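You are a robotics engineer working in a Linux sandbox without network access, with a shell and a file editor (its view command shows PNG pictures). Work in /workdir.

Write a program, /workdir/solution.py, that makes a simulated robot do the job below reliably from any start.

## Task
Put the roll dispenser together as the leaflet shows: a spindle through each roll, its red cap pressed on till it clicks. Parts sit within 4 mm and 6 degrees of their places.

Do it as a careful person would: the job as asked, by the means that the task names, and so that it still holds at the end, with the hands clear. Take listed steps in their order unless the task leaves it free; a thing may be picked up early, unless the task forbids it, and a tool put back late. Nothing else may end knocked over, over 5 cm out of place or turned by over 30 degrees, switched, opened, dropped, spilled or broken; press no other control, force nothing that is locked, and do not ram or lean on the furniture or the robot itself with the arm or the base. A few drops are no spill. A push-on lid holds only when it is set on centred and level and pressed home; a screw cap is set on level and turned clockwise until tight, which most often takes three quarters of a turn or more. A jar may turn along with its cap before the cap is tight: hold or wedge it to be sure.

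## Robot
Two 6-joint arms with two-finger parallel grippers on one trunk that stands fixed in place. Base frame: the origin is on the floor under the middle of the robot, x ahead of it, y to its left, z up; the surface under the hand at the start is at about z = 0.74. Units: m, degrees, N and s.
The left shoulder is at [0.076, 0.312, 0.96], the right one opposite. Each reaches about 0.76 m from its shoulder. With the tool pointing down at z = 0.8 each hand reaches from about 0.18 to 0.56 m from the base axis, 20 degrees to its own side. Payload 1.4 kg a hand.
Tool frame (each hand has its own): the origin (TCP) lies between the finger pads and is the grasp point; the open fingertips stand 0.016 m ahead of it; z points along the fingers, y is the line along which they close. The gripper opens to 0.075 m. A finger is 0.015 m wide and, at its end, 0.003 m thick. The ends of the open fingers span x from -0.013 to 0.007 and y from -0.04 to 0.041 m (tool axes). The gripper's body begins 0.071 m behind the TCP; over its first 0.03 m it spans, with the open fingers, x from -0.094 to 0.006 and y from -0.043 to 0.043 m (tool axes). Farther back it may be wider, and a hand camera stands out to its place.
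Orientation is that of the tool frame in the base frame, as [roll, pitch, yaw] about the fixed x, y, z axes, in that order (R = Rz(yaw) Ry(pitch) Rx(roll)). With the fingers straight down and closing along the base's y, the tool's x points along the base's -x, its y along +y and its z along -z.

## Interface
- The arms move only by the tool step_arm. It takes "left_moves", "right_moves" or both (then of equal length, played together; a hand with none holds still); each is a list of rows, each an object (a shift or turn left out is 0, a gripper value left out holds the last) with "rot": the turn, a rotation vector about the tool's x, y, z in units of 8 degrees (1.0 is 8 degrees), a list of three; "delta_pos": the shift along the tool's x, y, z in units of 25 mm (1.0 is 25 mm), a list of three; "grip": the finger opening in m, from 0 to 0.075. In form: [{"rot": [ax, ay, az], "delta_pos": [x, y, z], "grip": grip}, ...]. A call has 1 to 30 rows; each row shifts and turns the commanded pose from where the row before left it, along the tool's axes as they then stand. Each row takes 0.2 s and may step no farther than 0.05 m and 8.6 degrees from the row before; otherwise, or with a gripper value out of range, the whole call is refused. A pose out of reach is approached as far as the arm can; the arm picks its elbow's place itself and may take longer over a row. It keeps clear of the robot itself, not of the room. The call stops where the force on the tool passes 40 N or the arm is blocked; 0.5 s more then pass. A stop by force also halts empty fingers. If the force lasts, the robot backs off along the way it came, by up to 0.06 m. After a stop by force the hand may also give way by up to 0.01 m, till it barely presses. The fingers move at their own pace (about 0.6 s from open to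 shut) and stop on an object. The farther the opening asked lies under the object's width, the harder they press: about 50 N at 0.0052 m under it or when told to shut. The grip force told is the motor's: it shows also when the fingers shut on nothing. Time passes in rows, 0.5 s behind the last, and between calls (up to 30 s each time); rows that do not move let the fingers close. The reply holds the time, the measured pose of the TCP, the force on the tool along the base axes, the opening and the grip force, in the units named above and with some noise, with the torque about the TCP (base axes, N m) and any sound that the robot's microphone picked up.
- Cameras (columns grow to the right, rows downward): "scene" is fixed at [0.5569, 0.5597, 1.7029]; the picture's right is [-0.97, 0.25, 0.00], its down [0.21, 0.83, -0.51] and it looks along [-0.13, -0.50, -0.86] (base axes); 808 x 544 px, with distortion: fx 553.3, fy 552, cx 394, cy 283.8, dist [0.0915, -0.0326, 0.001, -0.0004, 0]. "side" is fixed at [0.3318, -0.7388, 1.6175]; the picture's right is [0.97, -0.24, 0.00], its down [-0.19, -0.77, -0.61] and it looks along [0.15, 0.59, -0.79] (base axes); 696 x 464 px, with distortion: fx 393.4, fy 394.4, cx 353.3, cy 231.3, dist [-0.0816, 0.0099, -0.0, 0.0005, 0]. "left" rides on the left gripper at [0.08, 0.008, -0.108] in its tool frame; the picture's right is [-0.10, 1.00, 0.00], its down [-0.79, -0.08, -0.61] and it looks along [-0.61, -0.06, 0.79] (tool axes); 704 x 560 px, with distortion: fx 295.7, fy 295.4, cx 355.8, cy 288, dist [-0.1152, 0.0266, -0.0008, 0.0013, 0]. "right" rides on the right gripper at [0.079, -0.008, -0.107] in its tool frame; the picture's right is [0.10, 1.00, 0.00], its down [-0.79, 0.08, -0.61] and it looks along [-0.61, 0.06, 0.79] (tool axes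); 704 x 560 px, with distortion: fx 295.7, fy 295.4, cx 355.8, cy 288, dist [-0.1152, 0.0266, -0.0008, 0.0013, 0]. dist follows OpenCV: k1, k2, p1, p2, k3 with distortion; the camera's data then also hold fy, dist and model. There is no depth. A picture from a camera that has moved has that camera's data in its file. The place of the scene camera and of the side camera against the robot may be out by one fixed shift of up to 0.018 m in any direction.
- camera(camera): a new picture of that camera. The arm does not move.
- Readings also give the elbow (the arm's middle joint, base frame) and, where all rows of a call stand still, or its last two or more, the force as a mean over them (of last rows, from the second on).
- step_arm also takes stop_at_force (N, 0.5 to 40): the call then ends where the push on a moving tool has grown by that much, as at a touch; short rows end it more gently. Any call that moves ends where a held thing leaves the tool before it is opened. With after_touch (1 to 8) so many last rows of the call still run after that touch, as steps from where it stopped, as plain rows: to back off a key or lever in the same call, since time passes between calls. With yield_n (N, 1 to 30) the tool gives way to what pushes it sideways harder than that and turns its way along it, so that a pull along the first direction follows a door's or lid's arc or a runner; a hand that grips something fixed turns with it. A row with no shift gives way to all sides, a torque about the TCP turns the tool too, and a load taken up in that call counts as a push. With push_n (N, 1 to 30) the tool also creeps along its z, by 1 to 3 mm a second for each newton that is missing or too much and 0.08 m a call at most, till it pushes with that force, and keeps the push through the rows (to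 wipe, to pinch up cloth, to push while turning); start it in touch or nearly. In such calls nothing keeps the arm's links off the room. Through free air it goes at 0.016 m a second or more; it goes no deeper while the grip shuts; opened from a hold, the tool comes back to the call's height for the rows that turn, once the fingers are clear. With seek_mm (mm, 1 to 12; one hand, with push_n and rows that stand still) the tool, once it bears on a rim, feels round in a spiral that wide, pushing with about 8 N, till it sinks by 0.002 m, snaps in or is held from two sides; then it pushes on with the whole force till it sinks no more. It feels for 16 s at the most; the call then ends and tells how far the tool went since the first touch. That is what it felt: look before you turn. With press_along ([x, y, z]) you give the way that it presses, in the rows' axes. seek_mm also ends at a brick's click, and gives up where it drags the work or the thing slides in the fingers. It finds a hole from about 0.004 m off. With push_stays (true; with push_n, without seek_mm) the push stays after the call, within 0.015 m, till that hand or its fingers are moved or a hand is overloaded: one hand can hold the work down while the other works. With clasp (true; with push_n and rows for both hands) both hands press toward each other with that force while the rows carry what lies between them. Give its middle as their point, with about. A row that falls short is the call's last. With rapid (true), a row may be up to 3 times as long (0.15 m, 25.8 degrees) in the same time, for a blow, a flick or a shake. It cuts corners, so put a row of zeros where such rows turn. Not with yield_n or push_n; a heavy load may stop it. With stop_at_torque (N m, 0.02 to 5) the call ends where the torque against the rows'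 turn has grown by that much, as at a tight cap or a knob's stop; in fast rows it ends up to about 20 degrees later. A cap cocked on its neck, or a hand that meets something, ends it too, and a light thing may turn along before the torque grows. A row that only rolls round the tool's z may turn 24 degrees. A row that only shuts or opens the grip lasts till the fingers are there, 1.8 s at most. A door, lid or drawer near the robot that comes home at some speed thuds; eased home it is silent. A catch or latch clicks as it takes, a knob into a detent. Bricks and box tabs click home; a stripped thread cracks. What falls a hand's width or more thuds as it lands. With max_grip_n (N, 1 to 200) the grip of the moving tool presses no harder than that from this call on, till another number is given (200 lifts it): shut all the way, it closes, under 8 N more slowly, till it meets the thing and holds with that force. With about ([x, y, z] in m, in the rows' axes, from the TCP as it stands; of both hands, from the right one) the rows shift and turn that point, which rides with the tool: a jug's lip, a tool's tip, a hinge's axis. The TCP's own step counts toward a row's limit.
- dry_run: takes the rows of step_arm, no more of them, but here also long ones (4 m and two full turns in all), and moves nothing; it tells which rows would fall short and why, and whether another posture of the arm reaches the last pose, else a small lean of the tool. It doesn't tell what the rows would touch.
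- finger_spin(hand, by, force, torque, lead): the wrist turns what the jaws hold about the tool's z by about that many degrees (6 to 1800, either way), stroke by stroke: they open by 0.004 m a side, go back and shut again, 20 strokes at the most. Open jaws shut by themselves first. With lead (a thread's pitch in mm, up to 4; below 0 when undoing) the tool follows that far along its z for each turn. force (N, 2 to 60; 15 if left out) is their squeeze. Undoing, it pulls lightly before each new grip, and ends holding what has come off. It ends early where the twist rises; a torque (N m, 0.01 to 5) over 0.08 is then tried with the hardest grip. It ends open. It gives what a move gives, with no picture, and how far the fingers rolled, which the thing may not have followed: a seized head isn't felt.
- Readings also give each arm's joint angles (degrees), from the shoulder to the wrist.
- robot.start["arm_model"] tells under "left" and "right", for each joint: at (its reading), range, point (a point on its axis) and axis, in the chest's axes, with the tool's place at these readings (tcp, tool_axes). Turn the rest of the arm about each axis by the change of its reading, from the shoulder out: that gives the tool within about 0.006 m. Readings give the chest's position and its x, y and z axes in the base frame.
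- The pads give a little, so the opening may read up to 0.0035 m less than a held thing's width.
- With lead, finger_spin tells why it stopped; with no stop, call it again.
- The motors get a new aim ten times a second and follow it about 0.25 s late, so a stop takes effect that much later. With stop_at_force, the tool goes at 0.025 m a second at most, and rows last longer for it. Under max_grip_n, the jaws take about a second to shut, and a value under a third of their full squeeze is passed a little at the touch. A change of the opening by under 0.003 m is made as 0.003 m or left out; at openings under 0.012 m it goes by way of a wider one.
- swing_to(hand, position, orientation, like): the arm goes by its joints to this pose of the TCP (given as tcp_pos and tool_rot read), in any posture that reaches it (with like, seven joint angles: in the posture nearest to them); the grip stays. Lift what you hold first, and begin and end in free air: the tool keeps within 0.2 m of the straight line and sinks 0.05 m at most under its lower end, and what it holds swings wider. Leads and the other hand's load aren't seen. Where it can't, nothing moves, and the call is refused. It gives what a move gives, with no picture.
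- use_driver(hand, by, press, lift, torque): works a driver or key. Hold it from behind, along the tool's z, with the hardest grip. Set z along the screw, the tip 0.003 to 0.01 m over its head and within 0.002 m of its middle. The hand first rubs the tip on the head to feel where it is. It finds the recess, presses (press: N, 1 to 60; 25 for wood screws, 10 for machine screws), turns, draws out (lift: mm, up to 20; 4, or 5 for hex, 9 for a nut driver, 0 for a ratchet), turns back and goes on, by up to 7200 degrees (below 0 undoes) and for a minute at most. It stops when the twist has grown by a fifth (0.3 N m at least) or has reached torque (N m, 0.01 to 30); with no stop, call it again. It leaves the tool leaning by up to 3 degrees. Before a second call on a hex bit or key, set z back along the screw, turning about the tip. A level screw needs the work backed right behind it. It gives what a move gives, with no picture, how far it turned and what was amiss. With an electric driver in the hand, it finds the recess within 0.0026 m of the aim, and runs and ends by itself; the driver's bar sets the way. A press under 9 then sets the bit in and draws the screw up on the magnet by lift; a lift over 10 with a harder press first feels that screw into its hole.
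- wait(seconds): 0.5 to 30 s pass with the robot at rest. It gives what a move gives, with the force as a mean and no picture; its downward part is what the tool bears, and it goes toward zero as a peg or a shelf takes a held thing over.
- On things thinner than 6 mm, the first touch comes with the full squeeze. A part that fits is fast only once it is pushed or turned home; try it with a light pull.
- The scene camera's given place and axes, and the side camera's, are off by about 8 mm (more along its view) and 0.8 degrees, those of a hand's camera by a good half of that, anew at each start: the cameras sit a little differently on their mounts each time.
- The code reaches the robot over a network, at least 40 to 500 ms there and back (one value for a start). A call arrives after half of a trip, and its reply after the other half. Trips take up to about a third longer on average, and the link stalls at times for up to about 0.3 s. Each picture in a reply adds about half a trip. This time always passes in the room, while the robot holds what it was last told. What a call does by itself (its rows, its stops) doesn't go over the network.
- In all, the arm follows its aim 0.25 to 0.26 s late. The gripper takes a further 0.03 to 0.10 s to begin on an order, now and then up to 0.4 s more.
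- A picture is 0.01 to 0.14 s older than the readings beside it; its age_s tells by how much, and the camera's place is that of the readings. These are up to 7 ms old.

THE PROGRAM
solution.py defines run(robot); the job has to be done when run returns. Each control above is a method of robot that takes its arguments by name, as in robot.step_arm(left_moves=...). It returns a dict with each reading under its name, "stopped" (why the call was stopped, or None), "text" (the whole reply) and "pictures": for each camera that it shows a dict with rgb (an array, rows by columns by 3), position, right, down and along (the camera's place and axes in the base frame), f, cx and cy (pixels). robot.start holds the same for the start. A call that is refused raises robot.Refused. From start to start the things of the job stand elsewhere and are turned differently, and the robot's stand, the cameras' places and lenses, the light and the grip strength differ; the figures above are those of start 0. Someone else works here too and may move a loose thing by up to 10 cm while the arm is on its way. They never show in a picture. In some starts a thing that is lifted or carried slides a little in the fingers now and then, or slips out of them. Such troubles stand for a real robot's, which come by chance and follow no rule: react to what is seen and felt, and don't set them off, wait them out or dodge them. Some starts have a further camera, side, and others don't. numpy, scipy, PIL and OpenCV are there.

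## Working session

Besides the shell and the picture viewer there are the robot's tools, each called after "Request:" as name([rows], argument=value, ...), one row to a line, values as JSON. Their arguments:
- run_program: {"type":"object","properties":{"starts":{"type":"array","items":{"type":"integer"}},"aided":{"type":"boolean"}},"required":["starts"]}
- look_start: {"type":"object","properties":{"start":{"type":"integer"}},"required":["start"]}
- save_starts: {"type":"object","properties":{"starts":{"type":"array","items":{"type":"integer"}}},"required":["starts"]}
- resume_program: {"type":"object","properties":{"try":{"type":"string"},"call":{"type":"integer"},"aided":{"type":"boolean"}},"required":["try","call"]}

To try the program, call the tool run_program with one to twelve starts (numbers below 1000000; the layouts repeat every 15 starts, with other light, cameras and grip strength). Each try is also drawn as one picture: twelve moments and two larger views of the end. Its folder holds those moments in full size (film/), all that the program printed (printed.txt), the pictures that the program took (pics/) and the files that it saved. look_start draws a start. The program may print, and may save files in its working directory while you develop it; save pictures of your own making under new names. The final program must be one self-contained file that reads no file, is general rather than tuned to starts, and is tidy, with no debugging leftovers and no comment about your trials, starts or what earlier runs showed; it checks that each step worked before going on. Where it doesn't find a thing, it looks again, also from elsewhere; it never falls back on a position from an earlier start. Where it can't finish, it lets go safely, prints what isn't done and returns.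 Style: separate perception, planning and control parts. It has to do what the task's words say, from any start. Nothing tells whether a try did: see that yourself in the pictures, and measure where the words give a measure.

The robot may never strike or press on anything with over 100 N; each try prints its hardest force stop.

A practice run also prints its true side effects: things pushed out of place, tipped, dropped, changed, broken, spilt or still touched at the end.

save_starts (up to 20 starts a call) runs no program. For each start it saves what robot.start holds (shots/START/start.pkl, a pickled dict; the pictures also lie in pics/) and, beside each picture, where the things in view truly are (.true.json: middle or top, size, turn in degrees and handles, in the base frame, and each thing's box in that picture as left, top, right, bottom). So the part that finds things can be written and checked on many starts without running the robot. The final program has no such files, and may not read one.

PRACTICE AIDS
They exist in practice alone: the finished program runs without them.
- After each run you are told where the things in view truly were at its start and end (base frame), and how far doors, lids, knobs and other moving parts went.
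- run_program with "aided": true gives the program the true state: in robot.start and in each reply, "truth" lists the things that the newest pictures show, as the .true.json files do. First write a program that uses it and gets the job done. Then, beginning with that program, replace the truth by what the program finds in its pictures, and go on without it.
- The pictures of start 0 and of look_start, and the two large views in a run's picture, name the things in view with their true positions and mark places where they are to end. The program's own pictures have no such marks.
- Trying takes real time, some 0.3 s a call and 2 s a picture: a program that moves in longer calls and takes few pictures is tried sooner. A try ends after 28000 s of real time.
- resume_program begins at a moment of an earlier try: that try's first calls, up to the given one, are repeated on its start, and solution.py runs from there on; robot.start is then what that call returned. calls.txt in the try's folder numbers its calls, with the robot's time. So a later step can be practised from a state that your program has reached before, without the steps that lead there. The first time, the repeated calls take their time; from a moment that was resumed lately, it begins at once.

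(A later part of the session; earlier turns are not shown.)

```bash
cd /workdir && sed -n 299,400p runs/012_start30/trace.txt | sed 's/ lead\[[^]]*\] push0//; s/at\[/[/' | cut -c1-170 | sed -n '8,104p'
```

```text
  293 t547 fetch>lift>line R n5 [ 553 -454  818] F[ 0  1 -2] w27.1   
  294 t551 watch_tip>go>travel L n16 [441  84 923] F[1 0 1] w74.6   
  295 t553 line_up>go>travel R n4 [ 438 -346  815] F[ 3  0 -2] w27.1 on frame [125.5  10.5  76.8] [369.5   9.8  70.4]  
296 LOOK left by line_up 1.9s frame:-2,5,1/0 green:-2,5,-1/0 white:-3,6,0/0 brown:-3,4,0/1 bar:4,4,-1/1 s1:-2,4,2/0 s2:-3,6,1/0 s3:0,17,3/-9 c2:-6,7,0/1
  297 t556 go>settle>line R n1 [ 443 -344  818] F[ 2  0 -2] w27.1 on frame [124.   14.4  78.1] [367.9  14.7  72.9]  
  298 t558 go>settle>line R n1 [ 444 -344  819] F[-2  0  0] w27.1 on frame [124.1  15.6  78.5] [368.   15.9  73.4]  
299 LOOK left by line_up 1.6s frame:-2,5,1/0 green:-3,5,-1/0 white:-3,5,0/0 brown:-3,4,0/1 bar:4,4,-1/1 s1:-2,4,2/0 s2:-3,6,1/0 s3:-2,22,4/-31 c2:-6,7,0/1
  300 t561 settle_load>settle>line R n1 [ 444 -347  820] F[ 2 -1  0] w27.1 on frame [125.   16.4  77.8] [368.9  15.8  71. ]  
  301 t562 settle_load>settle>line R n1 [ 444 -347  821] F[ 1 -1 -1] w27.1 on frame [124.7  16.4  78.8] [368.6  15.8  72. ]  
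  302 t567 watch_tip>go>travel L n21 [310 -52 964] F[1 0 0] w74.6   
303 LOOK left by line_up 1.6s frame:-2,5,1/0 green:-3,5,-1/1 white:-3,5,0/0 brown:-3,4,0/1 bar:4,4,-1/1 s1:-2,4,2/0 s2:-3,6,1/0 s3:-2,22,2/-43
  304 t570 settle_load>settle>line R n1 [ 444 -348  821] F[ 2  0 -1] w27.1 on frame [125.5  15.1  77.8] [369.4  15.1  72.3]  
  305 t572 settle_load>settle>line R n1 [ 444 -347  821] F[ 0  0 -1] w27.1 on frame [125.   15.2  77.8] [369.   15.2  72.3]  
  306 t573 enter>slide>line R n4 [ 446 -347  790] F[ 0  1 -1] w27.1 on frame [125.2  17.2  48.1] [369.1  17.1  40.9]  
  307 t574 settle_load>settle>line R n1 [ 444 -348  786] F[1 0 0] w27.1 on frame [125.7  16.   44.5] [369.6  15.6  37.4]  
  308 t576 enter>slide>line R n4 [ 441 -329  784] F[ 3 -1 -2] w27.1 on frame [106.5  12.5  42.5] [350.3  14.2  34.9]  
  309 t578 enter>slide>line R n3 [ 443 -327  788] F[ 2 -1 -2] w27.1 on frame [104.8  15.3  34.9] [348.7  16.3  38.4]  
  310 t579 enter>slide>line R n3 [ 443 -317  786] F[ 2 -1 -1] w27.1 on frame [95.1 17.5 32. ] [339.1  17.3  36.3]  
  311 t581 enter>slide>line R n4 [ 442 -314  787] F[ 2 -8  1] w27.1 on frame [92.8 19.5 19.3] [336.1  17.3  36.8]  
  312 t583 fit_spindle>draw_out>line R n8 [ 443 -352  818] F[ 0  1 -2] w27.1 on frame [129.4  14.8  74. ] [373.3  14.4  68.9]  
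  313 t585 watch_tip>go>travel L n3 [311  62 900] F[ 0 -2  0] w74.6   
  314 t586 go>settle>line R n1 [ 445 -349  821] F[ 1  0 -2] w27.1 on frame [126.5  15.5  77. ] [370.4  16.2  71.9]  
  315 t587 go>settle>line R n1 [ 445 -348  822] F[ 3  0 -1] w27.1 on frame [125.8  16.   79.8] [369.7  16.7  73.5]  
316 LOOK left by line_up 1.8s frame:-3,5,1/0 green:-3,5,-1/0 white:-3,5,0/0 brown:-3,4,0/1 bar:4,4,-1/1 s1:-2,4,2/0 s3:-2,24,4/-44
  317 t590 settle_load>settle>line R n1 [ 443 -348  821] F[ 3 -2 -2] w27.1 on frame [123.7  14.   80.1] [367.6  15.   72.6]  
  318 t591 settle_load>settle>line R n1 [ 443 -348  821] F[ 3 -1  0] w27.1 on frame [124.4  15.4  79.3] [368.3  15.   72.2]  
  319 t593 watch_tip>go>travel L n4 [307 -56 965] F[ 0  3 -1] w74.6   
320 LOOK left by line_up 1.5s frame:-3,5,1/0 green:-3,5,-1/1 white:-3,5,0/0 brown:-3,4,0/1 bar:4,4,-1/1 s1:-2,4,2/0 s2:-3,5,1/0 s3:-1,21,3/-43
  321 t596 settle_load>settle>line R n1 [ 443 -348  822] F[ 0  1 -2] w27.1 on frame [125.8  16.6  79.3] [369.7  15.7  73.1]  
  322 t598 enter>slide>line R n4 [ 445 -349  789] F[-1  1  0] w27.1 on frame [126.2  17.3  46.3] [370.1  16.8  40.1]  
  323 t599 settle_load>settle>line R n1 [ 445 -348  785] F[0 0 1] w27.1 on frame [125.5  17.   43.2] [369.4  16.9  37.1]  
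  324 t601 enter>slide>line R n4 [ 439 -328  783] F[ 2  0 -2] w27.1 on frame [105.6  12.7  41.2] [349.5  13.1  34.6]  
  325 t602 enter>slide>line R n2 [ 443 -327  787] F[ 0  0 -2] w27.1 on frame [104.7  17.1  36.1] [348.7  16.8  37.6]  
  326 t604 enter>slide>line R n3 [ 441 -317  787] F[ 0 -2 -2] w27.1 on frame [94.8 15.5 31. ] [338.7  16.5  38.1]  
  327 t605 enter>slide>line R n3 [ 441 -314  786] F[-1 -7  2] w27.1 on frame [92.6 16.9 21.3] [336.2  16.8  36. ]  
  328 t608 fit_spindle>draw_out>line R n8 [ 443 -351  818] F[ 0  0 -2] w27.1 on frame [128.5  15.9  76.1] [372.4  15.4  69.4]  
  329 t613 watch_tip>go>travel L n24 [472  72 895] F[-5 -1  0] w74.6   
  330 t614 go>settle>line R n1 [ 444 -349  821] F[ 2 -1 -2] w27.1 on frame [126.1  14.8  78.3] [370.   16.4  72.6]  
331 LOOK left by line_up 2.1s frame:-3,5,1/0 rest:2,14,1/0 green:-3,5,-1/1 white:-3,5,0/0 brown:-3,4,0/1 bar:4,4,-1/1 s2:-3,6,1/0 s3:0,23,0/-38
  332 t618 go>settle>line R n1 [ 443 -348  822] F[ 3 -1 -2] w27.1 on frame [125.4  17.8  76.6] [369.3  15.2  72.9]  
333 LOOK left by line_up 1.3s frame:-3,5,1/0 rest:2,14,0/0 green:-3,5,-1/1 white:-3,5,0/0 brown:-3,4,0/0 bar:4,4,-1/1 s2:-3,5,1/0 s3:0,23,0/-37
  334 t621 settle_load>settle>line R n1 [ 445 -348  822] F[-2  2  0] w27.1 on frame [125.6  16.3  79.6] [369.5  17.   73.1]  
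  335 t627 watch_tip>go>travel L n23 [339 -31 976] F[ 0 -1  0] w74.6   
  336 t628 go>settle>line R n1 [ 443 -348  821] F[-2  2  0] w27.1 on frame [125.   14.   78.7] [368.9  14.3  71.8]  
  337 t629 go>settle>line R n1 [ 445 -348  822] F[-2  1 -1] w27.1 on frame [125.6  15.7  80.3] [369.5  16.5  73.3]  
338 LOOK left by line_up 1.6s frame:-3,5,1/0 rest:2,4,0/0 green:-3,5,-1/1 white:-3,5,0/0 brown:-3,4,0/1 bar:4,4,-1/1 s1:-3,4,2/0 s2:-3,5,1/0 s3:-2,20,12/-31
  339 t633 go>settle>line R n2 [ 442 -346  820] F[ 2  0 -1] w27.1 on frame [123.6  12.9  80.6] [367.4  14.4  72.3]  
  340 t634 go>settle>line R n1 [ 444 -346  819] F[ 0  0 -1] w27.1 on frame [124.2  15.5  78.6] [368.1  15.7  71.6]  
341 LOOK left by line_up 1.4s frame:-3,5,1/0 rest:2,4,0/0 green:-3,5,-1/1 white:-3,5,0/0 brown:-3,4,0/1 bar:4,4,-1/1 s1:-3,4,2/0 s2:-3,5,1/0 s3:1,12,0/-56
  342 t637 go>settle>line R n1 [ 444 -339  826] F[ 3 -1 -2] w27.1 on frame [127.3  17.9  76. ] [371.3  17.2  72.3]  
  343 t638 go>settle>line R n1 [ 443 -337  827] F[-1  0 -1] w27.1 on frame [125.6  17.4  78.7] [369.5  16.8  73. ]  
344 LOOK left by line_up 1.4s frame:-3,5,1/0 rest:2,4,0/0 green:-3,5,-1/1 white:-3,5,0/0 brown:-3,4,0/1 bar:4,4,-1/1 s1:-3,4,2/0 s2:-3,5,1/0 s3:1,11,0/-52
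  345 t641 settle_load>settle>line R n1 [ 443 -336  827] F[ 0  0 -1] w27.1 on frame [124.5  17.6  80.2] [368.4  17.3  73.1]  
  346 t642 settle_load>settle>line R n1 [ 441 -336  826] F[ 2 -1 -1] w27.1 on frame [124.1  15.8  79.1] [367.9  15.1  71.6]  
  347 t643 settle_load>settle>line R n1 [ 442 -336  826] F[-2  1 -1] w27.1 on frame [125.   14.6  79.2] [368.9  15.2  72.2]  
  348 t645 enter>slide>line R n4 [ 442 -336  795] F[-2  0  1] w27.1 on frame [124.1  14.8  47.4] [368.   15.4  40.3]  
  349 t646 settle_load>settle>line R n1 [ 442 -336  791] F[-1  0  0] w27.1 on frame [124.4  16.2  42.5] [368.4  15.9  36.3]  
  350 t647 settle_load>settle>line R n1 [ 442 -337  791] F[-1  0 -1] w27.1 on frame [125.2  16.3  42.9] [369.1  15.6  36.7]  
  351 t649 enter>slide>line R n4 [ 440 -318  792] F[ 2 -1 -2] w27.1 on frame [106.9  15.2  43.9] [350.8  15.8  37.7]  
  352 t650 enter>slide>line R n2 [ 441 -317  791] F[ 0 -1  0] w27.1 on frame [106.   16.4  32.8] [350.   16.4  36.9]  
  353 t652 enter>slide>line R n3 [ 442 -313  791] F[ 0 -6  0] w27.1 on frame [103.5  17.7  22.4] [347.2  17.6  35.8]  
  354 t654 fit_spindle>draw_out>line R n6 [ 443 -340  823] F[-1  1 -2] w27.1 on frame [128.9  17.1  75.9] [372.8  16.4  68.9]  
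  355 t655 watch_tip>go>travel L n3 [319  22 893] F[1 0 0] w74.6   
  356 t656 go>settle>line R n2 [ 444 -335  837] F[-2  0 -1] w27.1 on frame [124.4  14.2  81. ] [368.4  16.   82.3]  
  357 t658 go>settle>line R n1 [ 444 -336  835] F[-1  0 -1] w27.1 on frame [125.   16.   79.5] [369.   16.4  80.4]  
358 LOOK left by line_up 1.9s frame:-3,5,1/0 rest:2,4,0/0 green:-3,5,-1/1 white:-3,4,0/0 brown:-3,4,0/1 bar:4,4,-1/1 s1:-3,4,2/0 s3:0,13,-3/-34
  359 t661 settle_load>settle>line R n1 [ 443 -340  832] F[-3  1  0] w27.1 on frame [127.   17.3  76.2] [371.   15.6  79.1]  
  360 t662 settle_load>settle>line R n1 [ 441 -339  831] F[ 0  1 -1] w27.1 on frame [125.7  15.   78.9] [369.7  14.2  78.9]  
  361 t663 settle_load>settle>line R n1 [ 442 -338  831] F[ 1  0 -1] w27.1 on frame [124.3  14.6  79.8] [368.3  15.1  79. ]  
  362 t665 watch_tip>go>travel L n4 [321 -62 929] F[0 1 1] w74.6   
363 LOOK left by line_up 1.7s frame:-3,5,1/0 rest:2,4,0/0 green:-3,5,-1/1 white:-3,4,-1/0 brown:-3,4,0/1 bar:4,4,-1/1 s1:-3,4,1/0 s2:-3,5,1/0 s3:2,5,-7/-23
  364 t668 go>settle>line R n1 [ 441 -332  834] F[ 4 -1 -1] w27.1 on frame [125.7  13.7  77.9] [369.7  15.2  79.2]  
365 LOOK left by line_up 1.2s frame:-3,5,1/0 rest:2,4,0/0 green:-3,5,-1/1 white:-3,5,-1/0 brown:-3,5,-1/1 bar:4,4,-1/1 s1:-3,4,1/0 s2:-3,5,1/0 s3:3,5,-5/-20
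  366 t671 settle_load>settle>line R n1 [ 442 -331  834] F[ 1  0 -1] w27.1 on frame [125.1  15.7  77.6] [369.1  16.6  79.3]  
  367 t673 enter>slide>line R n4 [ 441 -331  801] F[-1  0  0] w27.1 on frame [124.5  16.2  46.4] [368.5  15.7  46.3]  
  368 t674 settle_load>settle>line R n1 [ 441 -331  799] F[-1 -1  0] w27.1 on frame [124.6  15.9  44.4] [368.6  15.5  44.4]  
  369 t676 enter>slide>line R n4 [ 439 -313  796] F[ 2  0 -1] w27.1 on frame [106.6  14.9  41.6] [350.6  15.   41. ]  
  370 t677 enter>slide>line R n3 [ 438 -309  800] F[ 1 -1  0] w27.1 on frame [103.6  15.2  36.3] [347.4  15.   45.6]  
  371 t678 enter>slide>line R n2 [ 437 -299  800] F[ 3 -1  0] w27.1 on frame [93.7 15.2 34. ] [337.5  14.6  45.4]  
  372 t680 enter>slide>line R n3 [ 437 -286  798] F[ 0  0 -1] w27.1 on frame [80.6 15.1 33. ] [324.4  15.7  43.6]  
  373 t682 <genexpr>>slide>line R n4 [ 433 -245  799] F[ 2  0 -2] w27.1 on frame [39.3 15.6 33. ] [283.   16.2  44. ]  
  374 t684 <genexpr>>slide>line R n6 [ 427 -184  797] F[-2 -1 -1] w27.1 on frame [-22.1  15.7  35.7] [221.8  15.9  42.4]  
  375 t686 <genexpr>>slide>line R n6 [ 420 -116  795] F[-1 -1 -1] w27.1 on frame [-91.7  16.2  41.2] [152.3  15.7  40.4]  
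  376 t687 push_home>slide>line R n4 [419 -98 792] F[-3 -5 -1] w27.1 on frame [-109.    16.    39.8] [135.   15.6  37.3]  
  377 t689 push_home>slide>line R n3 [419 -97 790] F[ 1 -9  2] w27.1 on frame [-110.2   14.9   30.5] [133.8  15.7  34.8]  
  378 t691 fit_spindle>push_home>line R n5 [ 421 -120  789] F[ 3  1 -2] w27.1 on frame [-86.7  16.8  31.2] [157.3  16.2  33.8]  
379 LOOK left by push_home 1.3s frame:-3,5,1/0 rest:2,4,0/0 green:-3,5,-1/1 white:-3,6,-5/1 brown:-3,5,-1/1 bar:4,4,-1/1 s1:-3,4,1/0
  380 t694 settle_load>settle>line R n1 [ 422 -120  794] F[ 1  0 -4] w27.1 on frame [-87.6  16.6  38.3] [156.4  16.5  38.6]  
  381 t694 settle_load>settle>line R n1 [ 421 -117  796] F[ 4  1 -3] w27.1 on frame [-90.8  16.9  45.8] [153.2  16.5  41.1]  
  382 t696 push_home>slide>line R n5 [419 -97 794] F[-2 -3 -1] w27.1 on frame [-110.4   15.    48.6] [133.4  15.5  39.6]  
  383 t698 push_home>slide>line R n2 [418 -88 793] F[-2  0 -1] w27.1 on frame [-120.1   13.    46.7] [123.7  15.6  37.7]  
  384 t699 push_home>slide>line R n3 [417 -80 793] F[ 0 -7  3] w27.1 on frame [-127.5   12.1   34.1] [116.5  15.5  37.9]  
  385 t700 leave>let_go>grip R n1 [415 -80 791] F[ 0 -5  2] w41.9   
  386 t702 let_go>back_off>line R n5 [421 -86 853] F[ 1  1 -2] w41.9   
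387 LOOK right by confirm 0.9s frame:-3,5,1/0 rest:1,4,0/0 green:-3,6,-1/1 white:-3,5,0/0 brown:-3,4,-1/1 s1:-3,4,1/0 s2:-3,5,1/0 s3:-3,4,0/0
```

```bash
cd /workdir && ls src && wc -l src/*.py && cat src/a_geom.py src/b_kin.py src/c_shape.py src/d_belief.py
```

```text
a_geom.py
b_kin.py
c_shape.py
d_belief.py
e_view.py
f_eyes.py
g_plan.py
h_work.py
i_arms.py
j_hands.py
k_job.py
l_run.py
x_dev.py
   135 src/a_geom.py
    81 src/b_kin.py
   282 src/c_shape.py
   203 src/d_belief.py
   203 src/e_view.py
   345 src/f_eyes.py
   249 src/g_plan.py
   310 src/h_work.py
   144 src/i_arms.py
   240 src/j_hands.py
   430 src/k_job.py
     2 src/l_run.py
    90 src/x_dev.py
  2714 total
"""Assembles the roll dispenser: three rolls, three spindles, three caps and the guide bar.

The parts of this file: geometry, kinematics, shapes, perception, planning, control, the job.
Lengths are in metres and angles in radians; poses are 4 x 4 matrices in the base frame.
"""
import functools
import itertools
from collections import namedtuple

import cv2
import numpy as np
from scipy.spatial import ConvexHull, cKDTree
from scipy.spatial.transform import Rotation

# ======================================================================================
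# Geometry
# ======================================================================================
MM = 0.001
DEG = np.pi / 180
EX, EY, EZ = np.eye(3)
TABLE = 0.74
norm = np.linalg.norm


def unit(v):
    v = np.asarray(v, float)
    return v / np.maximum(norm(v, axis=-1, keepdims=True), 1e-12)


def turn(vector):
    """Rotation matrix of a rotation vector."""
    return cv2.Rodrigues(np.asarray(vector, float))[0]


def turn_vector(R):
    return Rotation.from_matrix(R).as_rotvec()


def pose(p=(0, 0, 0), R=None):
    T = np.eye(4)
    T[:3, 3] = p
    if R is not None:
        T[:3, :3] = R
    return T


def spun(vector):
    return pose(R=turn(vector))


HALF_TURN = spun(EZ * np.pi)
BOTH_WAYS = (np.eye(4), HALF_TURN)


def flat_pose(x, y, z, yaw):
    """One pose, or a stack of poses, turned about z alone."""
    x, y, z, yaw = np.broadcast_arrays(x, y, z, yaw)
    T = np.tile(np.eye(4), (*x.shape, 1, 1))
    T[..., :3, 3] = np.stack([x, y, z], -1)
    T[..., 0, :2], T[..., 1, :2] = np.stack([np.cos(yaw), -np.sin(yaw)], -1), np.stack([np.sin(yaw), np.cos(yaw)], -1)
    return T


def inverse(T):
    return pose(-T[:3, :3].T @ T[:3, 3], T[:3, :3].T)


def apply(T, points):
    return np.asarray(points) @ T[:3, :3].T + T[:3, 3]


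def shifted(T, shift):
    T = np.array(T)
    T[..., :3, 3] += shift
    return T


def nudged(T, twist):
    """T shifted by twist[:3] and turned about its own origin by twist[3:] (outer axes)."""
    return pose(T[:3, 3] + twist[:3], turn(twist[3:]) @ T[:3, :3])


def twist_between(A, B):
    """The twist with nudged(A, twist) == B."""
    return np.r_[B[:3, 3] - A[:3, 3], turn_vector(B[:3, :3] @ A[:3, :3].T)]


def twist_turn(R):
    """The matrix that turns both halves of a twist."""
    return np.kron(np.eye(2), R)


def twist_carry(lever):
    """The matrix that gives a rigid body's twist at a point that lies by the lever from its origin."""
    M = np.eye(6)
    M[:3, 3:] = np.cross(np.eye(3), lever).T
    return M


def spread(shift, angle):
    """Covariance of a twist from standard deviations in mm and degrees (one or three of each)."""
    return np.diag(np.r_[np.ones(3) * shift * MM, np.ones(3) * angle * DEG] ** 2)


def heading(T):
    return np.arctan2(T[1, 0], T[0, 0])


def levelled(T):
    """A round thing's pose, rolled about its x axis till its y axis is level."""
    across = np.cross(EZ, T[:3, 0])
    if norm(across) < 0.05:
        return T
    return pose(T[:3, 3], np.c_[T[:3, 0], unit(across), np.cross(T[:3, 0], unit(across))])


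def wrap(angle, period=2 * np.pi):
    return (angle + period / 2) % period - period / 2


def ramp(value, low, high):
    return np.clip((value - low) / (high - low), 0, 1)


def lattice(*axes):
    return np.array(list(itertools.product(*axes)), float)


def line_of_poses(A, B, step, angle_step=6 * DEG):
    """Evenly spaced poses from A (left out) to B."""
    twist = twist_between(A, B)
    count = max(1, int(np.ceil(max(norm(twist[:3]) / step, norm(twist[3:]) / angle_step))))
    return [nudged(A, twist * k / count) for k in range(1, count + 1)]


# ======================================================================================
# Kinematics
# ======================================================================================
SIDE = {'left': 1.0, 'right': -1.0}
HANDS = tuple(SIDE)
OTHER = {'left': 'right', 'right': 'left'}
SHOULDER_OFFSET, UPPER_ARM, FOREARM, WRIST_DROP = 0.02, 0.264, (0.245, 0.06), 0.074
ELBOW_KINK = np.arctan2(FOREARM[1], FOREARM[0])
WRIST_IN_TOOL = np.array([-0.044, 0.0, -0.1663])
TOOL_DOWN = np.diag([-1.0, 1.0, -1.0])
JOINT_LOW = np.array([-110, -60, 2, -88, -88, -118]) * DEG
JOINT_HIGH = np.array([110, 118, 175, 88, 88, 118]) * DEG
JOINT_STIFFNESS = np.array([200.0, 200.0, 200.0, 11.0, 11.0, 11.0])
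ARM_RADIUS, OPEN = 0.045, 0.075


def shoulder(hand):
    return np.array([0.06, 0.3 * SIDE[hand], 0.96])


def chain(q):
    """The tool's pose, and a point on and the direction of each joint's axis, seen from the shoulder."""
    R = turn(EZ * q[0])
    pitch_axis = R[:, 1]
    points = [np.zeros(3), R[:, 0] * SHOULDER_OFFSET]
    R = R @ turn(EY * q[1])
    points.append(points[-1] + R[:, 2] * UPPER_ARM)
    R = R @ turn(EY * (q[2] - np.pi / 2))
    points.append(points[-1] + R[:, 0] * FOREARM[0] + R[:, 2] * FOREARM[1])
    R = R @ turn(EY * (q[3] - np.pi / 2))
    wrist, yaw_axis = points[-1] - R[:, 2] * WRIST_DROP, R[:, 0]
    R = R @ turn(EX * q[4])
    roll_axis = R[:, 2]
    R = R @ turn(EZ * q[5]) @ TOOL_DOWN
    axes = [EZ, pitch_axis, pitch_axis, pitch_axis, yaw_axis, roll_axis]
    return pose(wrist - R @ WRIST_IN_TOOL, R), np.array(points + [wrist, wrist]), np.array(axes)


def solve_joints(T):
    """Joint angles for one pose or a stack of poses seen from the shoulder (elbow straight if too far)."""
    R = T[..., :3, :3]
    w = T[..., :3, 3] + R @ WRIST_IN_TOOL
    q1 = np.arctan2(w[..., 1], w[..., 0])
    out = np.stack([np.cos(q1), np.sin(q1), 0 * q1], -1)
    up = -R[..., :, 2]
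    q5 = np.arcsin(np.clip(-(up * np.cross(EZ, out)).sum(-1), -1, 1))
    lean = np.arctan2((up * out).sum(-1), up[..., 2])
    yaw_axis = out * np.cos(lean)[..., None] - EZ * np.sin(lean)[..., None]
    q6 = np.arctan2((-R[..., :, 0] * np.cross(up, yaw_axis)).sum(-1), (-R[..., :, 0] * yaw_axis).sum(-1))
    r = np.hypot(w[..., 0], w[..., 1]) - SHOULDER_OFFSET + WRIST_DROP * np.sin(lean)
    z = w[..., 2] + WRIST_DROP * np.cos(lean)
    fore = np.hypot(*FOREARM)
    bend = np.arccos(np.clip((r * r + z * z - UPPER_ARM ** 2 - fore ** 2) / (2 * UPPER_ARM * fore), -1, 1))
    q2 = np.arctan2(r, z) - np.arctan2(fore * np.sin(bend), UPPER_ARM + fore * np.cos(bend))
    q3 = bend + ELBOW_KINK
    return np.stack([q1, q2, q3, lean + np.pi - q2 - q3, q5, q6], -1)


def joint_room(q):
    """How far the joints stay from their limits and the elbow from being straight."""
    return np.minimum(np.minimum(q - JOINT_LOW, JOINT_HIGH - q).min(-1), (q[..., 2] - ELBOW_KINK - 14 * DEG) / 2)


def mount_gap(tools):
    """Roughly how far the hand stays, at each of the poses, from the platform and the arms' feet."""
    corners = np.array([(104, 0, -116), (0, 45, -85), (0, -45, -85), (-94, 45, -85), (-94, -45, -85), (-44, 0, -166)])
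    x, y, z = np.moveaxis(tools[..., :3, :3] @ corners.T * MM + tools[..., :3, 3:], -2, 0)
    gaps = np.maximum(np.minimum(np.maximum(x - 0.17, z - 0.86), x - 0.11), np.abs(y) - 0.44)
    return (gaps - (0, 0, 0, 0, 0, 0.04)).min(-1)


def arm_balls(points):
    """Centres of balls that cover an arm down to its wrist."""
    return np.vstack([np.linspace(a, b, count) for a, b, count in zip(points[1:], points[2:], (6, 6, 3))])


def tool_turn(azimuth=0.0, lean=0.0, spin=0.0):
    """Fingers down, spun about their axis, then leant outward along the given azimuth."""
    return turn(EZ * azimuth) @ turn(EY * -lean) @ turn(EZ * spin) @ TOOL_DOWN


# ======================================================================================
# Shapes of the parts and of the gripper (drawn in mm)
# ======================================================================================
PALE, GREY, STEEL, DARK, RED, GREEN, BROWN, BLUE = range(8)
Outline = namedtuple('Outline', 'point tangent outward colour')


class Shape:
    """Convex pieces (for hiding and for clearance) and the edges that a camera can see."""

    def __init__(self, spacing=3.0):
        self.spacing = spacing * MM
        self.corners, self.creases, self.tubes, self.patches = [], [], [], []

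    def bulk(self, corners):
        """A convex piece whose edges are not looked for."""
        self.corners.append(np.array(corners, float) * MM)
        return self

    def hull(self, corners, colour):
        """A convex piece with sharp edges."""
        corners = self.bulk(corners).corners[-1]
        planes = self.planes_of(corners)
        touches = np.abs(corners @ planes[:, :3].T + planes[:, 3]) < 1e-7
        for i, j in itertools.combinations(range(len(corners)), 2):
            normals = planes[touches[i] & touches[j], :3]
            if len(normals) == 2 and normals[0] @ normals[1] < 0.9:
                for point in self.along(corners[i], corners[j]):
                    self.creases.append((point, unit(corners[j] - corners[i]), *normals, np.zeros(3), colour, True))
        return self

    def prism(self, xs, section, colour):
        return self.hull([(x, y, z) for x in xs for y, z in section], colour)

    def turned(self, profile, T=np.eye(4)):
        """A round piece about T's x axis: (x, radius, colour from there on), outside to the left of the line."""
        colours = [entry[2] for entry in profile]
        profile = np.array([entry[:2] for entry in profile], float) * MM
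        steps = unit(np.diff(profile, axis=0))
        normals = np.c_[-steps[:, 1], steps[:, 0]]
        origin, axis = T[:3, 3], T[:3, 0]

        def spokes(count):
            angles = np.arange(count) * 2 * np.pi / count
            return np.outer(np.cos(angles), T[:3, 1]) + np.outer(np.sin(angles), T[:3, 2])
        for k, (x, r) in enumerate(profile[1:-1]):
            colour, away = colours[k + 1], np.zeros(3)
            if normals[k] @ normals[k + 1] > 0.999:
                colour, away = (colours[k], axis) if colour == GREY else (colour, -axis)
            for spoke in spokes(20 if r < 7 * MM and colour != STEEL else 36):
                before, after = normals[k:k + 2] @ [axis, spoke]
                point = origin + x * axis + r * spoke
                self.creases.append((point, np.cross(axis, spoke), before, after, away, colour, False))
        for (x0, r0), (x1, r1), colour in zip(profile, profile[1:], colours):
            if r0 == r1 and x1 > x0:
                self.tubes.append((self.along(origin + x0 * axis, origin + x1 * axis), axis, r0, colour))
        widest = profile[profile[:, 1] == profile[:, 1].max()][[0, -1]]
        return self.bulk(np.vstack([origin + x * axis + r * spokes(12) for x, r in widest]) / MM)

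    def patch(self, xs, ys, zs, colour):
        """Points inside the thing that show this colour from all sides."""
        self.patches.append((lattice(xs, ys, zs) * MM, colour))
        return self

    def along(self, a, b):
        count = max(1, int(norm(b - a) / self.spacing + 0.37))
        return a + np.outer((np.arange(count) + 0.5) / count, b - a)

    @staticmethod
    def planes_of(corners):
        planes = ConvexHull(corners).equations
        return planes[np.unique(planes.round(6) + 0.0, axis=0, return_index=True)[1]]

    def done(self):
        """Packs the pieces into one array and drops the edges where two of them join."""
        planes = [self.planes_of(corners) for corners in self.corners]
        self.planes = np.array([np.resize(p, (max(map(len, planes)), 4)) for p in planes])
        self.low, self.high = np.vstack(self.corners).min(0), np.vstack(self.corners).max(0)
        if self.creases:
            point, tangent, n1, n2, away, colour, may_join = (np.array(c) for c in zip(*self.creases))
            apart = 0.3 * MM * unit(n1 - n2)
            keep = ~may_join | (np.minimum(self.distance(point + apart), self.distance(point - apart)) > -0.05 * MM)
            self.creases = [c[keep] for c in (point, tangent, n1, n2, away, colour)]
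        return self

    def skin(self, spacing):
        """Points on the pieces' faces, about this far apart."""
        points = []
        for corners in self.corners:
            for face in corners[ConvexHull(corners).simplices]:
                count = int(norm(face - np.roll(face, 1, 0), axis=1).max() / spacing * 1.5) + 2
                shares = lattice(*[np.linspace(0, 1, count)] * 2)
                shares = shares[shares.sum(1) < 1.001]
                points.append(face[0] + shares @ (face[1:] - face[0]))
        points = np.vstack(self.corners + points)
        first = np.unique(np.round(points / spacing), axis=0, return_index=True)[1]
        return np.unique(np.vstack(self.corners + [points[first]]), axis=0)

    def distance(self, points):
        """Distance of points from the nearest piece (never too large; below zero inside)."""
        flat = self.planes.reshape(-1, 4)
        heights = flat[:, :3] @ points.T + flat[:, 3:]
        return heights.reshape(*self.planes.shape[:2], len(points)).max(1).min(0)

    def hides(self, points, eye, grown=-0.3 * MM):
        """Which points lie behind a piece as seen from the eye."""
        rays = eye - points
        cuts = (np.array([self.low - 3 * MM, self.high + 3 * MM])[:, None] - points) / np.where(rays == 0, 1e-9, rays)
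        hidden = np.maximum(cuts.min(0).max(1), 0) < np.minimum(cuts.max(0).min(1), 1)
        flat = self.planes.reshape(-1, 4)
        size = (hidden.sum(), *self.planes.shape[:2])
        height = (points[hidden] @ flat[:, :3].T + flat[:, 3] - grown).reshape(size)
        slope = (rays[hidden] @ flat[:, :3].T).reshape(size)
        cut = -height / np.where(np.abs(slope) < 1e-9, 1e-9, slope)
        enter = np.where(slope <= -1e-9, cut, 0).max(2)
        leave = np.where(slope > -1e-9, cut, 1).min(2)
        hidden[hidden] = (np.maximum(enter, 0) < leave).any(1)
        return hidden

    def outline(self, eye):
        """The edge points that show from the eye; outward leads off their colour, and is zero for mere folds."""
        point, tangent, n1, n2, away, colour = self.creases
        view = unit(eye - point)
        facing = np.sort(np.c_[(view * n1).sum(1), (view * n2).sum(1)])
        rim = facing[:, 0] < 0
        seen = np.where(rim, facing[:, 1] > 0.05, (facing[:, 0] > 0.1) & (colour != DARK) & (colour != STEEL))
        parts = [(point[seen], tangent[seen], (unit(n1 + n2) * rim[:, None] + away)[seen], colour[seen])]
        for centres, axis, radius, colour in self.tubes:
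            toward = eye - centres[0] - axis * (axis @ (eye - centres[0]))
            ratio = radius / norm(toward)
            for sign in (1, -1) if ratio < 0.9 else ():
                out = ratio * unit(toward) + sign * np.sqrt(1 - ratio ** 2) * np.cross(axis, unit(toward))
< truncated lines 377-420 >
...(b - 4, 58), (a + 4, 58), (a, 54)], GREY)
        peg = pose((side * 0.09, PEG_ROW, 0), UPRIGHT)
        shape.turned([(13, 4, GREY), (28, 4, GREY), (31, 2.3, GREY), (31, 0, GREY)], peg)
        for y in CRADLES:
            rail = [(y / MM + side * d, z) for d, z in [(9.5, 13), (20, 24.1), (24.1, 24.1), (13, 13)]]
            shape.prism((-80, 80), rail, GREY)
    shape.patch((-107, 0, 107), range(-60, 101, 32), [12], PALE)
    return shape.patch(range(-99, 100, 33), [-95], [12], PALE).done()


def roll_shape(colour):
    """A card core, and a pale label with two green stripes round the middle."""
    wrapper = GREY if colour == PALE else colour
    label = [(-25.3, 22, GREY), (-23, 22, GREEN), (-20, 22, GREY), (20, 22, GREEN), (23, 22, GREY), (25.3, 22, wrapper)]
    profile = [(-70, 12, BROWN), (-100, 12, BROWN), (-100, 22, wrapper), *(label[1:-1] if colour == PALE else label),
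               (100, 22, wrapper), (100, 12, BROWN), (70, 12, BROWN)]
    return Shape().turned(profile).patch((-92, -65, -38, 38, 65, 92), (-14, 14), [0], colour).done()


def with_spindle(shape, T):
    """x points from the tip to the knob."""
    shaft = [(-133, 0), (-133, 3.1), (-128.4, 6), (111, 6)]
    knob = [(111, 6), (111, 12.6), (112, 13.6), (132, 13.6), (133, 12.6), (133, 0)]
    return shape.turned([(x, r, STEEL) for x, r in shaft], T).turned([(x, r, DARK) for x, r in knob], T)


def spindle_shape():
    shape = with_spindle(Shape(), np.eye(4))
    return shape.patch(range(-125, 101, 25), [0], [0], GREY).patch((117, 127), (-7, 7), [0], DARK).done()


def cap_shape():
    """x points out of the bore."""
    profile = [(-12, 0), (-12, 12), (-10.2, 13.8), (12, 13.8), (12, 0)]
    return Shape().turned([(x, r, RED) for x, r in profile]).patch((-8, 8), (-9, 0, 9), [0], RED).done()


def bar_shape():
    shape = Shape(4.0).hull(lattice((-110, 110), (-10, 10), (-11, 11)), GREY)
    for x, side in itertools.product((-0.09, 0.09), (1, -1)):
        hole = pose((x, 0, 0), turn(EY * side * np.pi / 2))
        shape.turned([(11, 6, GREY), (11, 5, GREY), (6, 5, GREY)], hole).corners.pop()
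    return shape.patch(range(-105, 106, 30), (-5, 5), [0], GREY).done()


@functools.lru_cache(maxsize=None)
def rest_shape(loaded=False):
    """Origin under the board's middle; the spindles lie along x, in three pairs of V blocks."""
    shape = Shape(4.0).hull(lattice((-100, 100), (-80, 80), (0, 5)), BROWN)
    for x, y, side in itertools.product((-80, 80), (-60, 0, 60), (1, -1)):
        section = [(2, 5), (2, 15), (12, 24), (16, 22), (16, 5)]
        shape.bulk([(x + dx, y + side * dy, z) for dx in (-6, 6) for dy, z in section])
    shape.patch(range(-90, 91, 45), (-75, -30, 30, 75), [5], BROWN)
    if loaded:
        for slot in REST_SLOTS:
            with_spindle(shape, slot)
        shape.patch((128, 138), (-60, 0, 60), [21], DARK).patch(range(-110, 111, 55), (-60, 0, 60), [21], GREY)
    return shape.done()


def leaflet_shape():
    """Origin under the middle of the sheet's lower edge, y to the back."""
    shape = Shape(8.0).prism((-210, 210), [(0, 0), (1, 0), (151, 265), (150, 265)], PALE)
    shape.bulk([(x, y, z) for x in (-205, 205) for y, z in [(10, 0), (193, 0), (128, 212)]])
    shape.patch(range(-200, 201, 50), [4], [7], PALE).patch((-203, 203), [45], [80], PALE)
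    return shape.patch(range(-200, 201, 50), [-12], [0], BLUE).patch((-222, 222), [0], [0], BLUE).done()


@functools.lru_cache(maxsize=None)
def mount_shape():
    """The robot's platform, with its pole and the arms' feet, in the base frame."""
    shape = Shape().bulk(lattice((-80, 170), (-440, 440), (800, 860)))
    for x, y, top in ((60, 300, 1000), (60, -300, 1000), (-25, 0, 1700)):
        shape.bulk(lattice((x - 38, x + 38), (y - 38, y + 38), (860, top)))
    return shape.done()


FINGER_FRONT = [(6.1, 23.0, -48), (6.1, 14.6, -28), (5.3, 7.6, -9), (6, 4.9, 4), (6, 2.7, 16), (6, 0, 16)]
FINGER_BACK = [(-5.4, 0, 16), (-21.8, 0.15, -3), (-40.5, 1.6, -23)]


@functools.lru_cache(maxsize=None)
def gripper_shape(opening):
    """The hand in the tool frame with its camera as the last piece; opening in whole mm."""
    sections = [(16, -6, 2.7), (-9, -28, 7.6), (-30, -48, 15.5), (-50, -92, 24), (-72, -94, 24)]
    shape = Shape()
    for side, pair in itertools.product((1, -1), zip(sections, sections[1:])):
        shape.bulk([(x, side * (opening / 2 + y), z) for z, back, thick in pair for x in (back, 6) for y in (0, thick)])
    shape.bulk(lattice((-94, 8), (-45, 45), (-101, -72))).bulk(lattice((-10, 8), (-45, 45), (-72, -63)))
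    shape.bulk([(-44 + 34 * np.cos(a), 34 * np.sin(a), z) for a in np.arange(8) * np.pi / 4 for z in (-101, -170)])
    return shape.bulk([*lattice([-12], (-6, 6), (-138, -120)), *lattice((66, 104), (-24, 24), (-138, -94))]).done()


class FingerEdges:
    """The fingers' silhouette, which shows a hand's camera where it sits on the hand."""

    def __init__(self, opening):
        line = np.array(FINGER_FRONT + FINGER_BACK) * MM + EY * opening / 2
        pairs = [(a * (1, side, 1), b * (1, side, 1), side) for side in (1, -1) for a, b in zip(line, line[1:])]
        self.parts = [(p, unit(b - a), side) for a, b, side in pairs for p in Shape(2.0).along(a, b)]

    def outline(self, eye):
        point, tangent, side = (np.array(c) for c in zip(*self.parts))
        outward = unit(np.cross(tangent, eye - point)) * side[:, None]
        return Outline(point, tangent, outward, np.full(len(point), DARK))


# ======================================================================================
# Perception: the estimate of where everything is
# ======================================================================================
ROLLS = ('green roll', 'white roll', 'brown roll')
SPINDLES = ('spindle 1', 'spindle 2', 'spindle 3')
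CAPS = ('cap 1', 'cap 2', 'cap 3')
THINGS = ('leaflet', 'frame', 'rest', *ROLLS, 'bar', *SPINDLES, *CAPS)
FIXED_CAMERAS = ('scene', 'side')
ARM_SLACK = spread(0.9, 0.13)


def make_shapes():
    return {'frame': frame_shape(), 'rest': rest_shape(), 'bar': bar_shape(), 'leaflet': leaflet_shape(),
            **dict(zip(ROLLS, map(roll_shape, (GREEN, PALE, BROWN)))),
            **dict.fromkeys(SPINDLES, spindle_shape()), **dict.fromkeys(CAPS, cap_shape())}


def stance(name):
    """How a thing lies on the table, as its pose over the origin."""
    if name in SPINDLES:
        return pose((0, 0, TABLE + 0.010), turn(EY * -1.8 * DEG))
    return pose((0, 0, TABLE + (0.022 if name in ROLLS else 0.0137 if name in CAPS else 0.011 if name == 'bar' else 0)))


def lying(shift, yaw):
    """Covariance of a thing on the table whose place (mm) and turn (degrees) are uncertain."""
    return spread((shift, shift, 0.4), (0.15, 0.15, yaw))


def grip_play(local, shift, angle):
    """Covariance of a held thing that may have slid and turned about the grasp point."""
    carry = twist_carry(local[:3, 3])
    return carry @ spread(shift, angle) @ carry.T


class Belief:
    """A tree of uncertain poses with one joint covariance (an iterated Kalman filter).

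    Each arm has a shoulder, offsets of its joints' readings, some slack at the tool, which is
    forgotten as the arm moves, and a camera. A thing hangs on the table, a hand or another thing.
    """

    def __init__(self):
        names = [f'{part} {hand}' for hand in HANDS for part in ('shoulder', 'joints', 'camera')]
        names += [*HANDS, *THINGS, *(f'camera {name}' for name in FIXED_CAMERAS)]
        self.slot = {name: slice(6 * k, 6 * k + 6) for k, name in enumerate(names)}
        self.cov = np.zeros((6 * len(names),) * 2)
        self.parent, self.local, self.read_joints, self.lost_at = {}, {}, {}, {}
        self.table_top, self.mouth_votes = None, dict.fromkeys(CAPS, 0.0)
        self.opening = dict.fromkeys(HANDS, OPEN)
        self.shapes = make_shapes()
        for hand in HANDS:
            self.put(f'shoulder {hand}', None, pose(shoulder(hand)), spread(3, 0.4))
            self.put(f'joints {hand}', f'shoulder {hand}', np.zeros(6), np.eye(6) * (2.2 * DEG) ** 2)
            self.put(hand, f'joints {hand}', np.eye(4), ARM_SLACK)

    def put(self, name, parent, local, cov):
        """Sets a pose anew, with its covariance in the parent's axes."""
        slot = self.slot[name]
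        self.parent[name], self.local[name] = parent, local
        self.cov[slot], self.cov[:, slot] = 0, 0
        self.cov[slot, slot] = cov

    def snapshot(self):
        return dict(self.parent), dict(self.local), self.cov.copy()

    def restore(self, snapshot):
        self.parent, self.local, self.cov = (part.copy() for part in snapshot)

    def loosen(self, name, cov):
        self.cov[self.slot[name], self.slot[name]] += cov

    def forget(self, name):
        """What hangs on a forgotten thing is known again once that is found."""
        if self.knows(name):
            self.lost_at[name] = self.pose(name)[:3, 3]
        self.parent.pop(name, None)
        self.mouth_votes[name] = 0.0

    def play(self, name, wide):
        """How far a thing may have crept since it was last seen or, if wide, have been nudged."""
        if self.parent[name] is None:
            return lying(12 if name == 'frame' else 8, 5) if wide else spread((0.2, 0.2, 0.05), (0.02, 0.02, 0.08))
        if self.parent[name] in HANDS:
            return grip_play(self.local[name], *(((7, 0.5, 5), (1.5, 7, 1)) if wide else ((0.4, 0.1, 0.4), (0.1, 0.4, 0.1))))
        if wide:
            return spread((5, 0.5, 0.5), 0.3) if name in (*ROLLS, 'bar') else spread((8, 2, 2), 1.0)
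        return spread((0.5, 0.1, 0.1), 0.05)

    def grasped(self, name, hand):
        """The closing jaws centre a thing between them and square it to their faces."""
        T = self.relative(name, hand)[0]
        if name != 'frame':
            along, across = unit(T[:3, 0] * (1, 0, 1)), EY if T[1, 1] > 0 else -EY
            T = pose(T[:3, 3] * (1, 0, 1), np.c_[along, across, np.cross(along, across)])
        self.put(name, hand, T, grip_play(T, (1.5, 0.5, 1.5), (0.7, 1.0, 0.5)))

    def laid_down(self, name):
        T = self.pose(name)
        self.put(name, None, flat_pose(*T[:2, 3], 0, heading(T)) @ stance(name), lying(3, 2))

    def seated(self, names, cradle):
        """The one of these things that sits on a cradle's axis, or None."""
        fitted = [name for name in names if self.parent.get(name) == 'frame']
        return next((name for name in fitted if norm(self.local[name][1:3, 3] - (CRADLES[cradle], AXIS_HEIGHT)) < 0.006), None)

    def load(self, hand):
        """The thing that the hand carries, or None."""
        return next(iter(self.children(hand)), None)

    def knows(self, name):
        return name is None or name in self.parent and self.knows(self.parent[name])

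    def known(self):
        return [name for name in THINGS if self.knows(name)]

    def children(self, name):
        return [child for child in self.known() if self.parent[child] == name]

    def set_reading(self, hand, tool):
        """Takes the tool's pose as the motors tell it."""
        q = solve_joints(shifted(tool, -shoulder(hand)))
        way = norm((q - self.read_joints.get(hand, q)) * (1, 1, 1, 0.5, 0.5, 0.2))
        self.read_joints[hand] = q
        if way > 0.1 * DEG:
            kept, slot = 0.9 * np.exp(-way / 0.25), self.slot[hand]
            self.local[hand] = nudged(np.eye(4), kept * twist_between(np.eye(4), self.local[hand]))
            self.cov[slot] *= kept
            self.cov[:, slot] *= kept
            self.loosen(hand, (1 - kept ** 2) * ARM_SLACK)
            self.loosen(f'joints {hand}', np.eye(6) * min(way, 0.5) * (0.04 * DEG) ** 2)

    def joints(self, hand):
        return self.read_joints[hand] + self.local[f'joints {hand}']

    def step(self, name):
        """A pose in its parent's frame, and the twist of it that each of its six states gives."""
        if not name.startswith('joints'):
            return self.local[name], np.eye(6)
        T, points, axes = chain(self.joints(name.split()[1]))
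        return T, np.vstack([np.cross(axes, T[:3, 3] - points).T, axes.T])

    def pose(self, name):
        return np.eye(4) if name is None else self.pose(self.parent[name]) @ self.step(name)[0]

    def locate(self, name):
        """A pose in the base frame, and its twist as a linear function of the state."""
        if name is None:
            return np.eye(4), np.zeros((6, len(self.cov)))
        outer, J = self.locate(self.parent[name])
        local, own = self.step(name)
        T = outer @ local
        J = twist_carry(T[:3, 3] - outer[:3, 3]) @ J
        J[:, self.slot[name]] += twist_turn(outer[:3, :3]) @ own
        return T, J

    def relative(self, name, base):
        """The same, seen from another pose of the tree."""
        (T, J), (B, K) = self.locate(name), self.locate(base)
        return inverse(B) @ T, twist_turn(B[:3, :3].T) @ (J - twist_carry(T[:3, 3] - B[:3, 3]) @ K)

    def expected(self, name, base):
        T, H = self.relative(name, base)
        return T, H @ self.cov @ H.T

    def surprise(self, name, camera, sighting):
        """Squared Mahalanobis distance of a sighting from what is expected."""
        T, cov = self.expected(name, camera)
        miss = sighting.weights @ twist_between(T, sighting.pose) + sighting.rest
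        return miss @ np.linalg.solve(sighting.weights @ cov @ sighting.weights.T + np.eye(6), miss)

    def learn(self, name, camera, sighting):
        before, change = dict(self.local), np.zeros(len(self.cov))
        for _ in range(3):
            T, H = self.relative(name, camera)
            H = sighting.weights @ H
            miss = sighting.weights @ twist_between(T, sighting.pose) + sighting.rest
            gain = np.linalg.solve(H @ self.cov @ H.T + np.eye(6), H @ self.cov).T
            change = gain @ (miss + H @ change)
            for key, value in before.items():
                step = change[self.slot[key]]
                self.local[key] = value + step if value.ndim == 1 else nudged(value, step)
        self.cov -= gain @ H @ self.cov
        self.cov = (self.cov + self.cov.T) / 2

    # ---- the arms as they truly stand ----
    def joints_for(self, hand, tools):
        """True joint angles that bring the tool to these poses, and the room that they leave."""
        tools = np.asarray(tools)
        q = solve_joints(inverse(self.pose(f'shoulder {hand}')) @ tools @ inverse(self.local[hand]))
        room = np.minimum(joint_room(q - self.local[f'joints {hand}']), (q[..., 2] - ELBOW_KINK - 10 * DEG) / 2)
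        return q, np.minimum(room, (mount_gap(tools) - 5 * MM) * 0.4 * DEG / MM)

    def tool_at(self, hand, q):
        return self.pose(f'shoulder {hand}') @ chain(q)[0] @ self.local[hand]

    def balls(self, hand, q):
        return apply(self.pose(f'shoulder {hand}'), arm_balls(chain(q)[1]))

    def gripper(self, hand):
        return gripper_shape(round(self.opening[hand] / MM))
```

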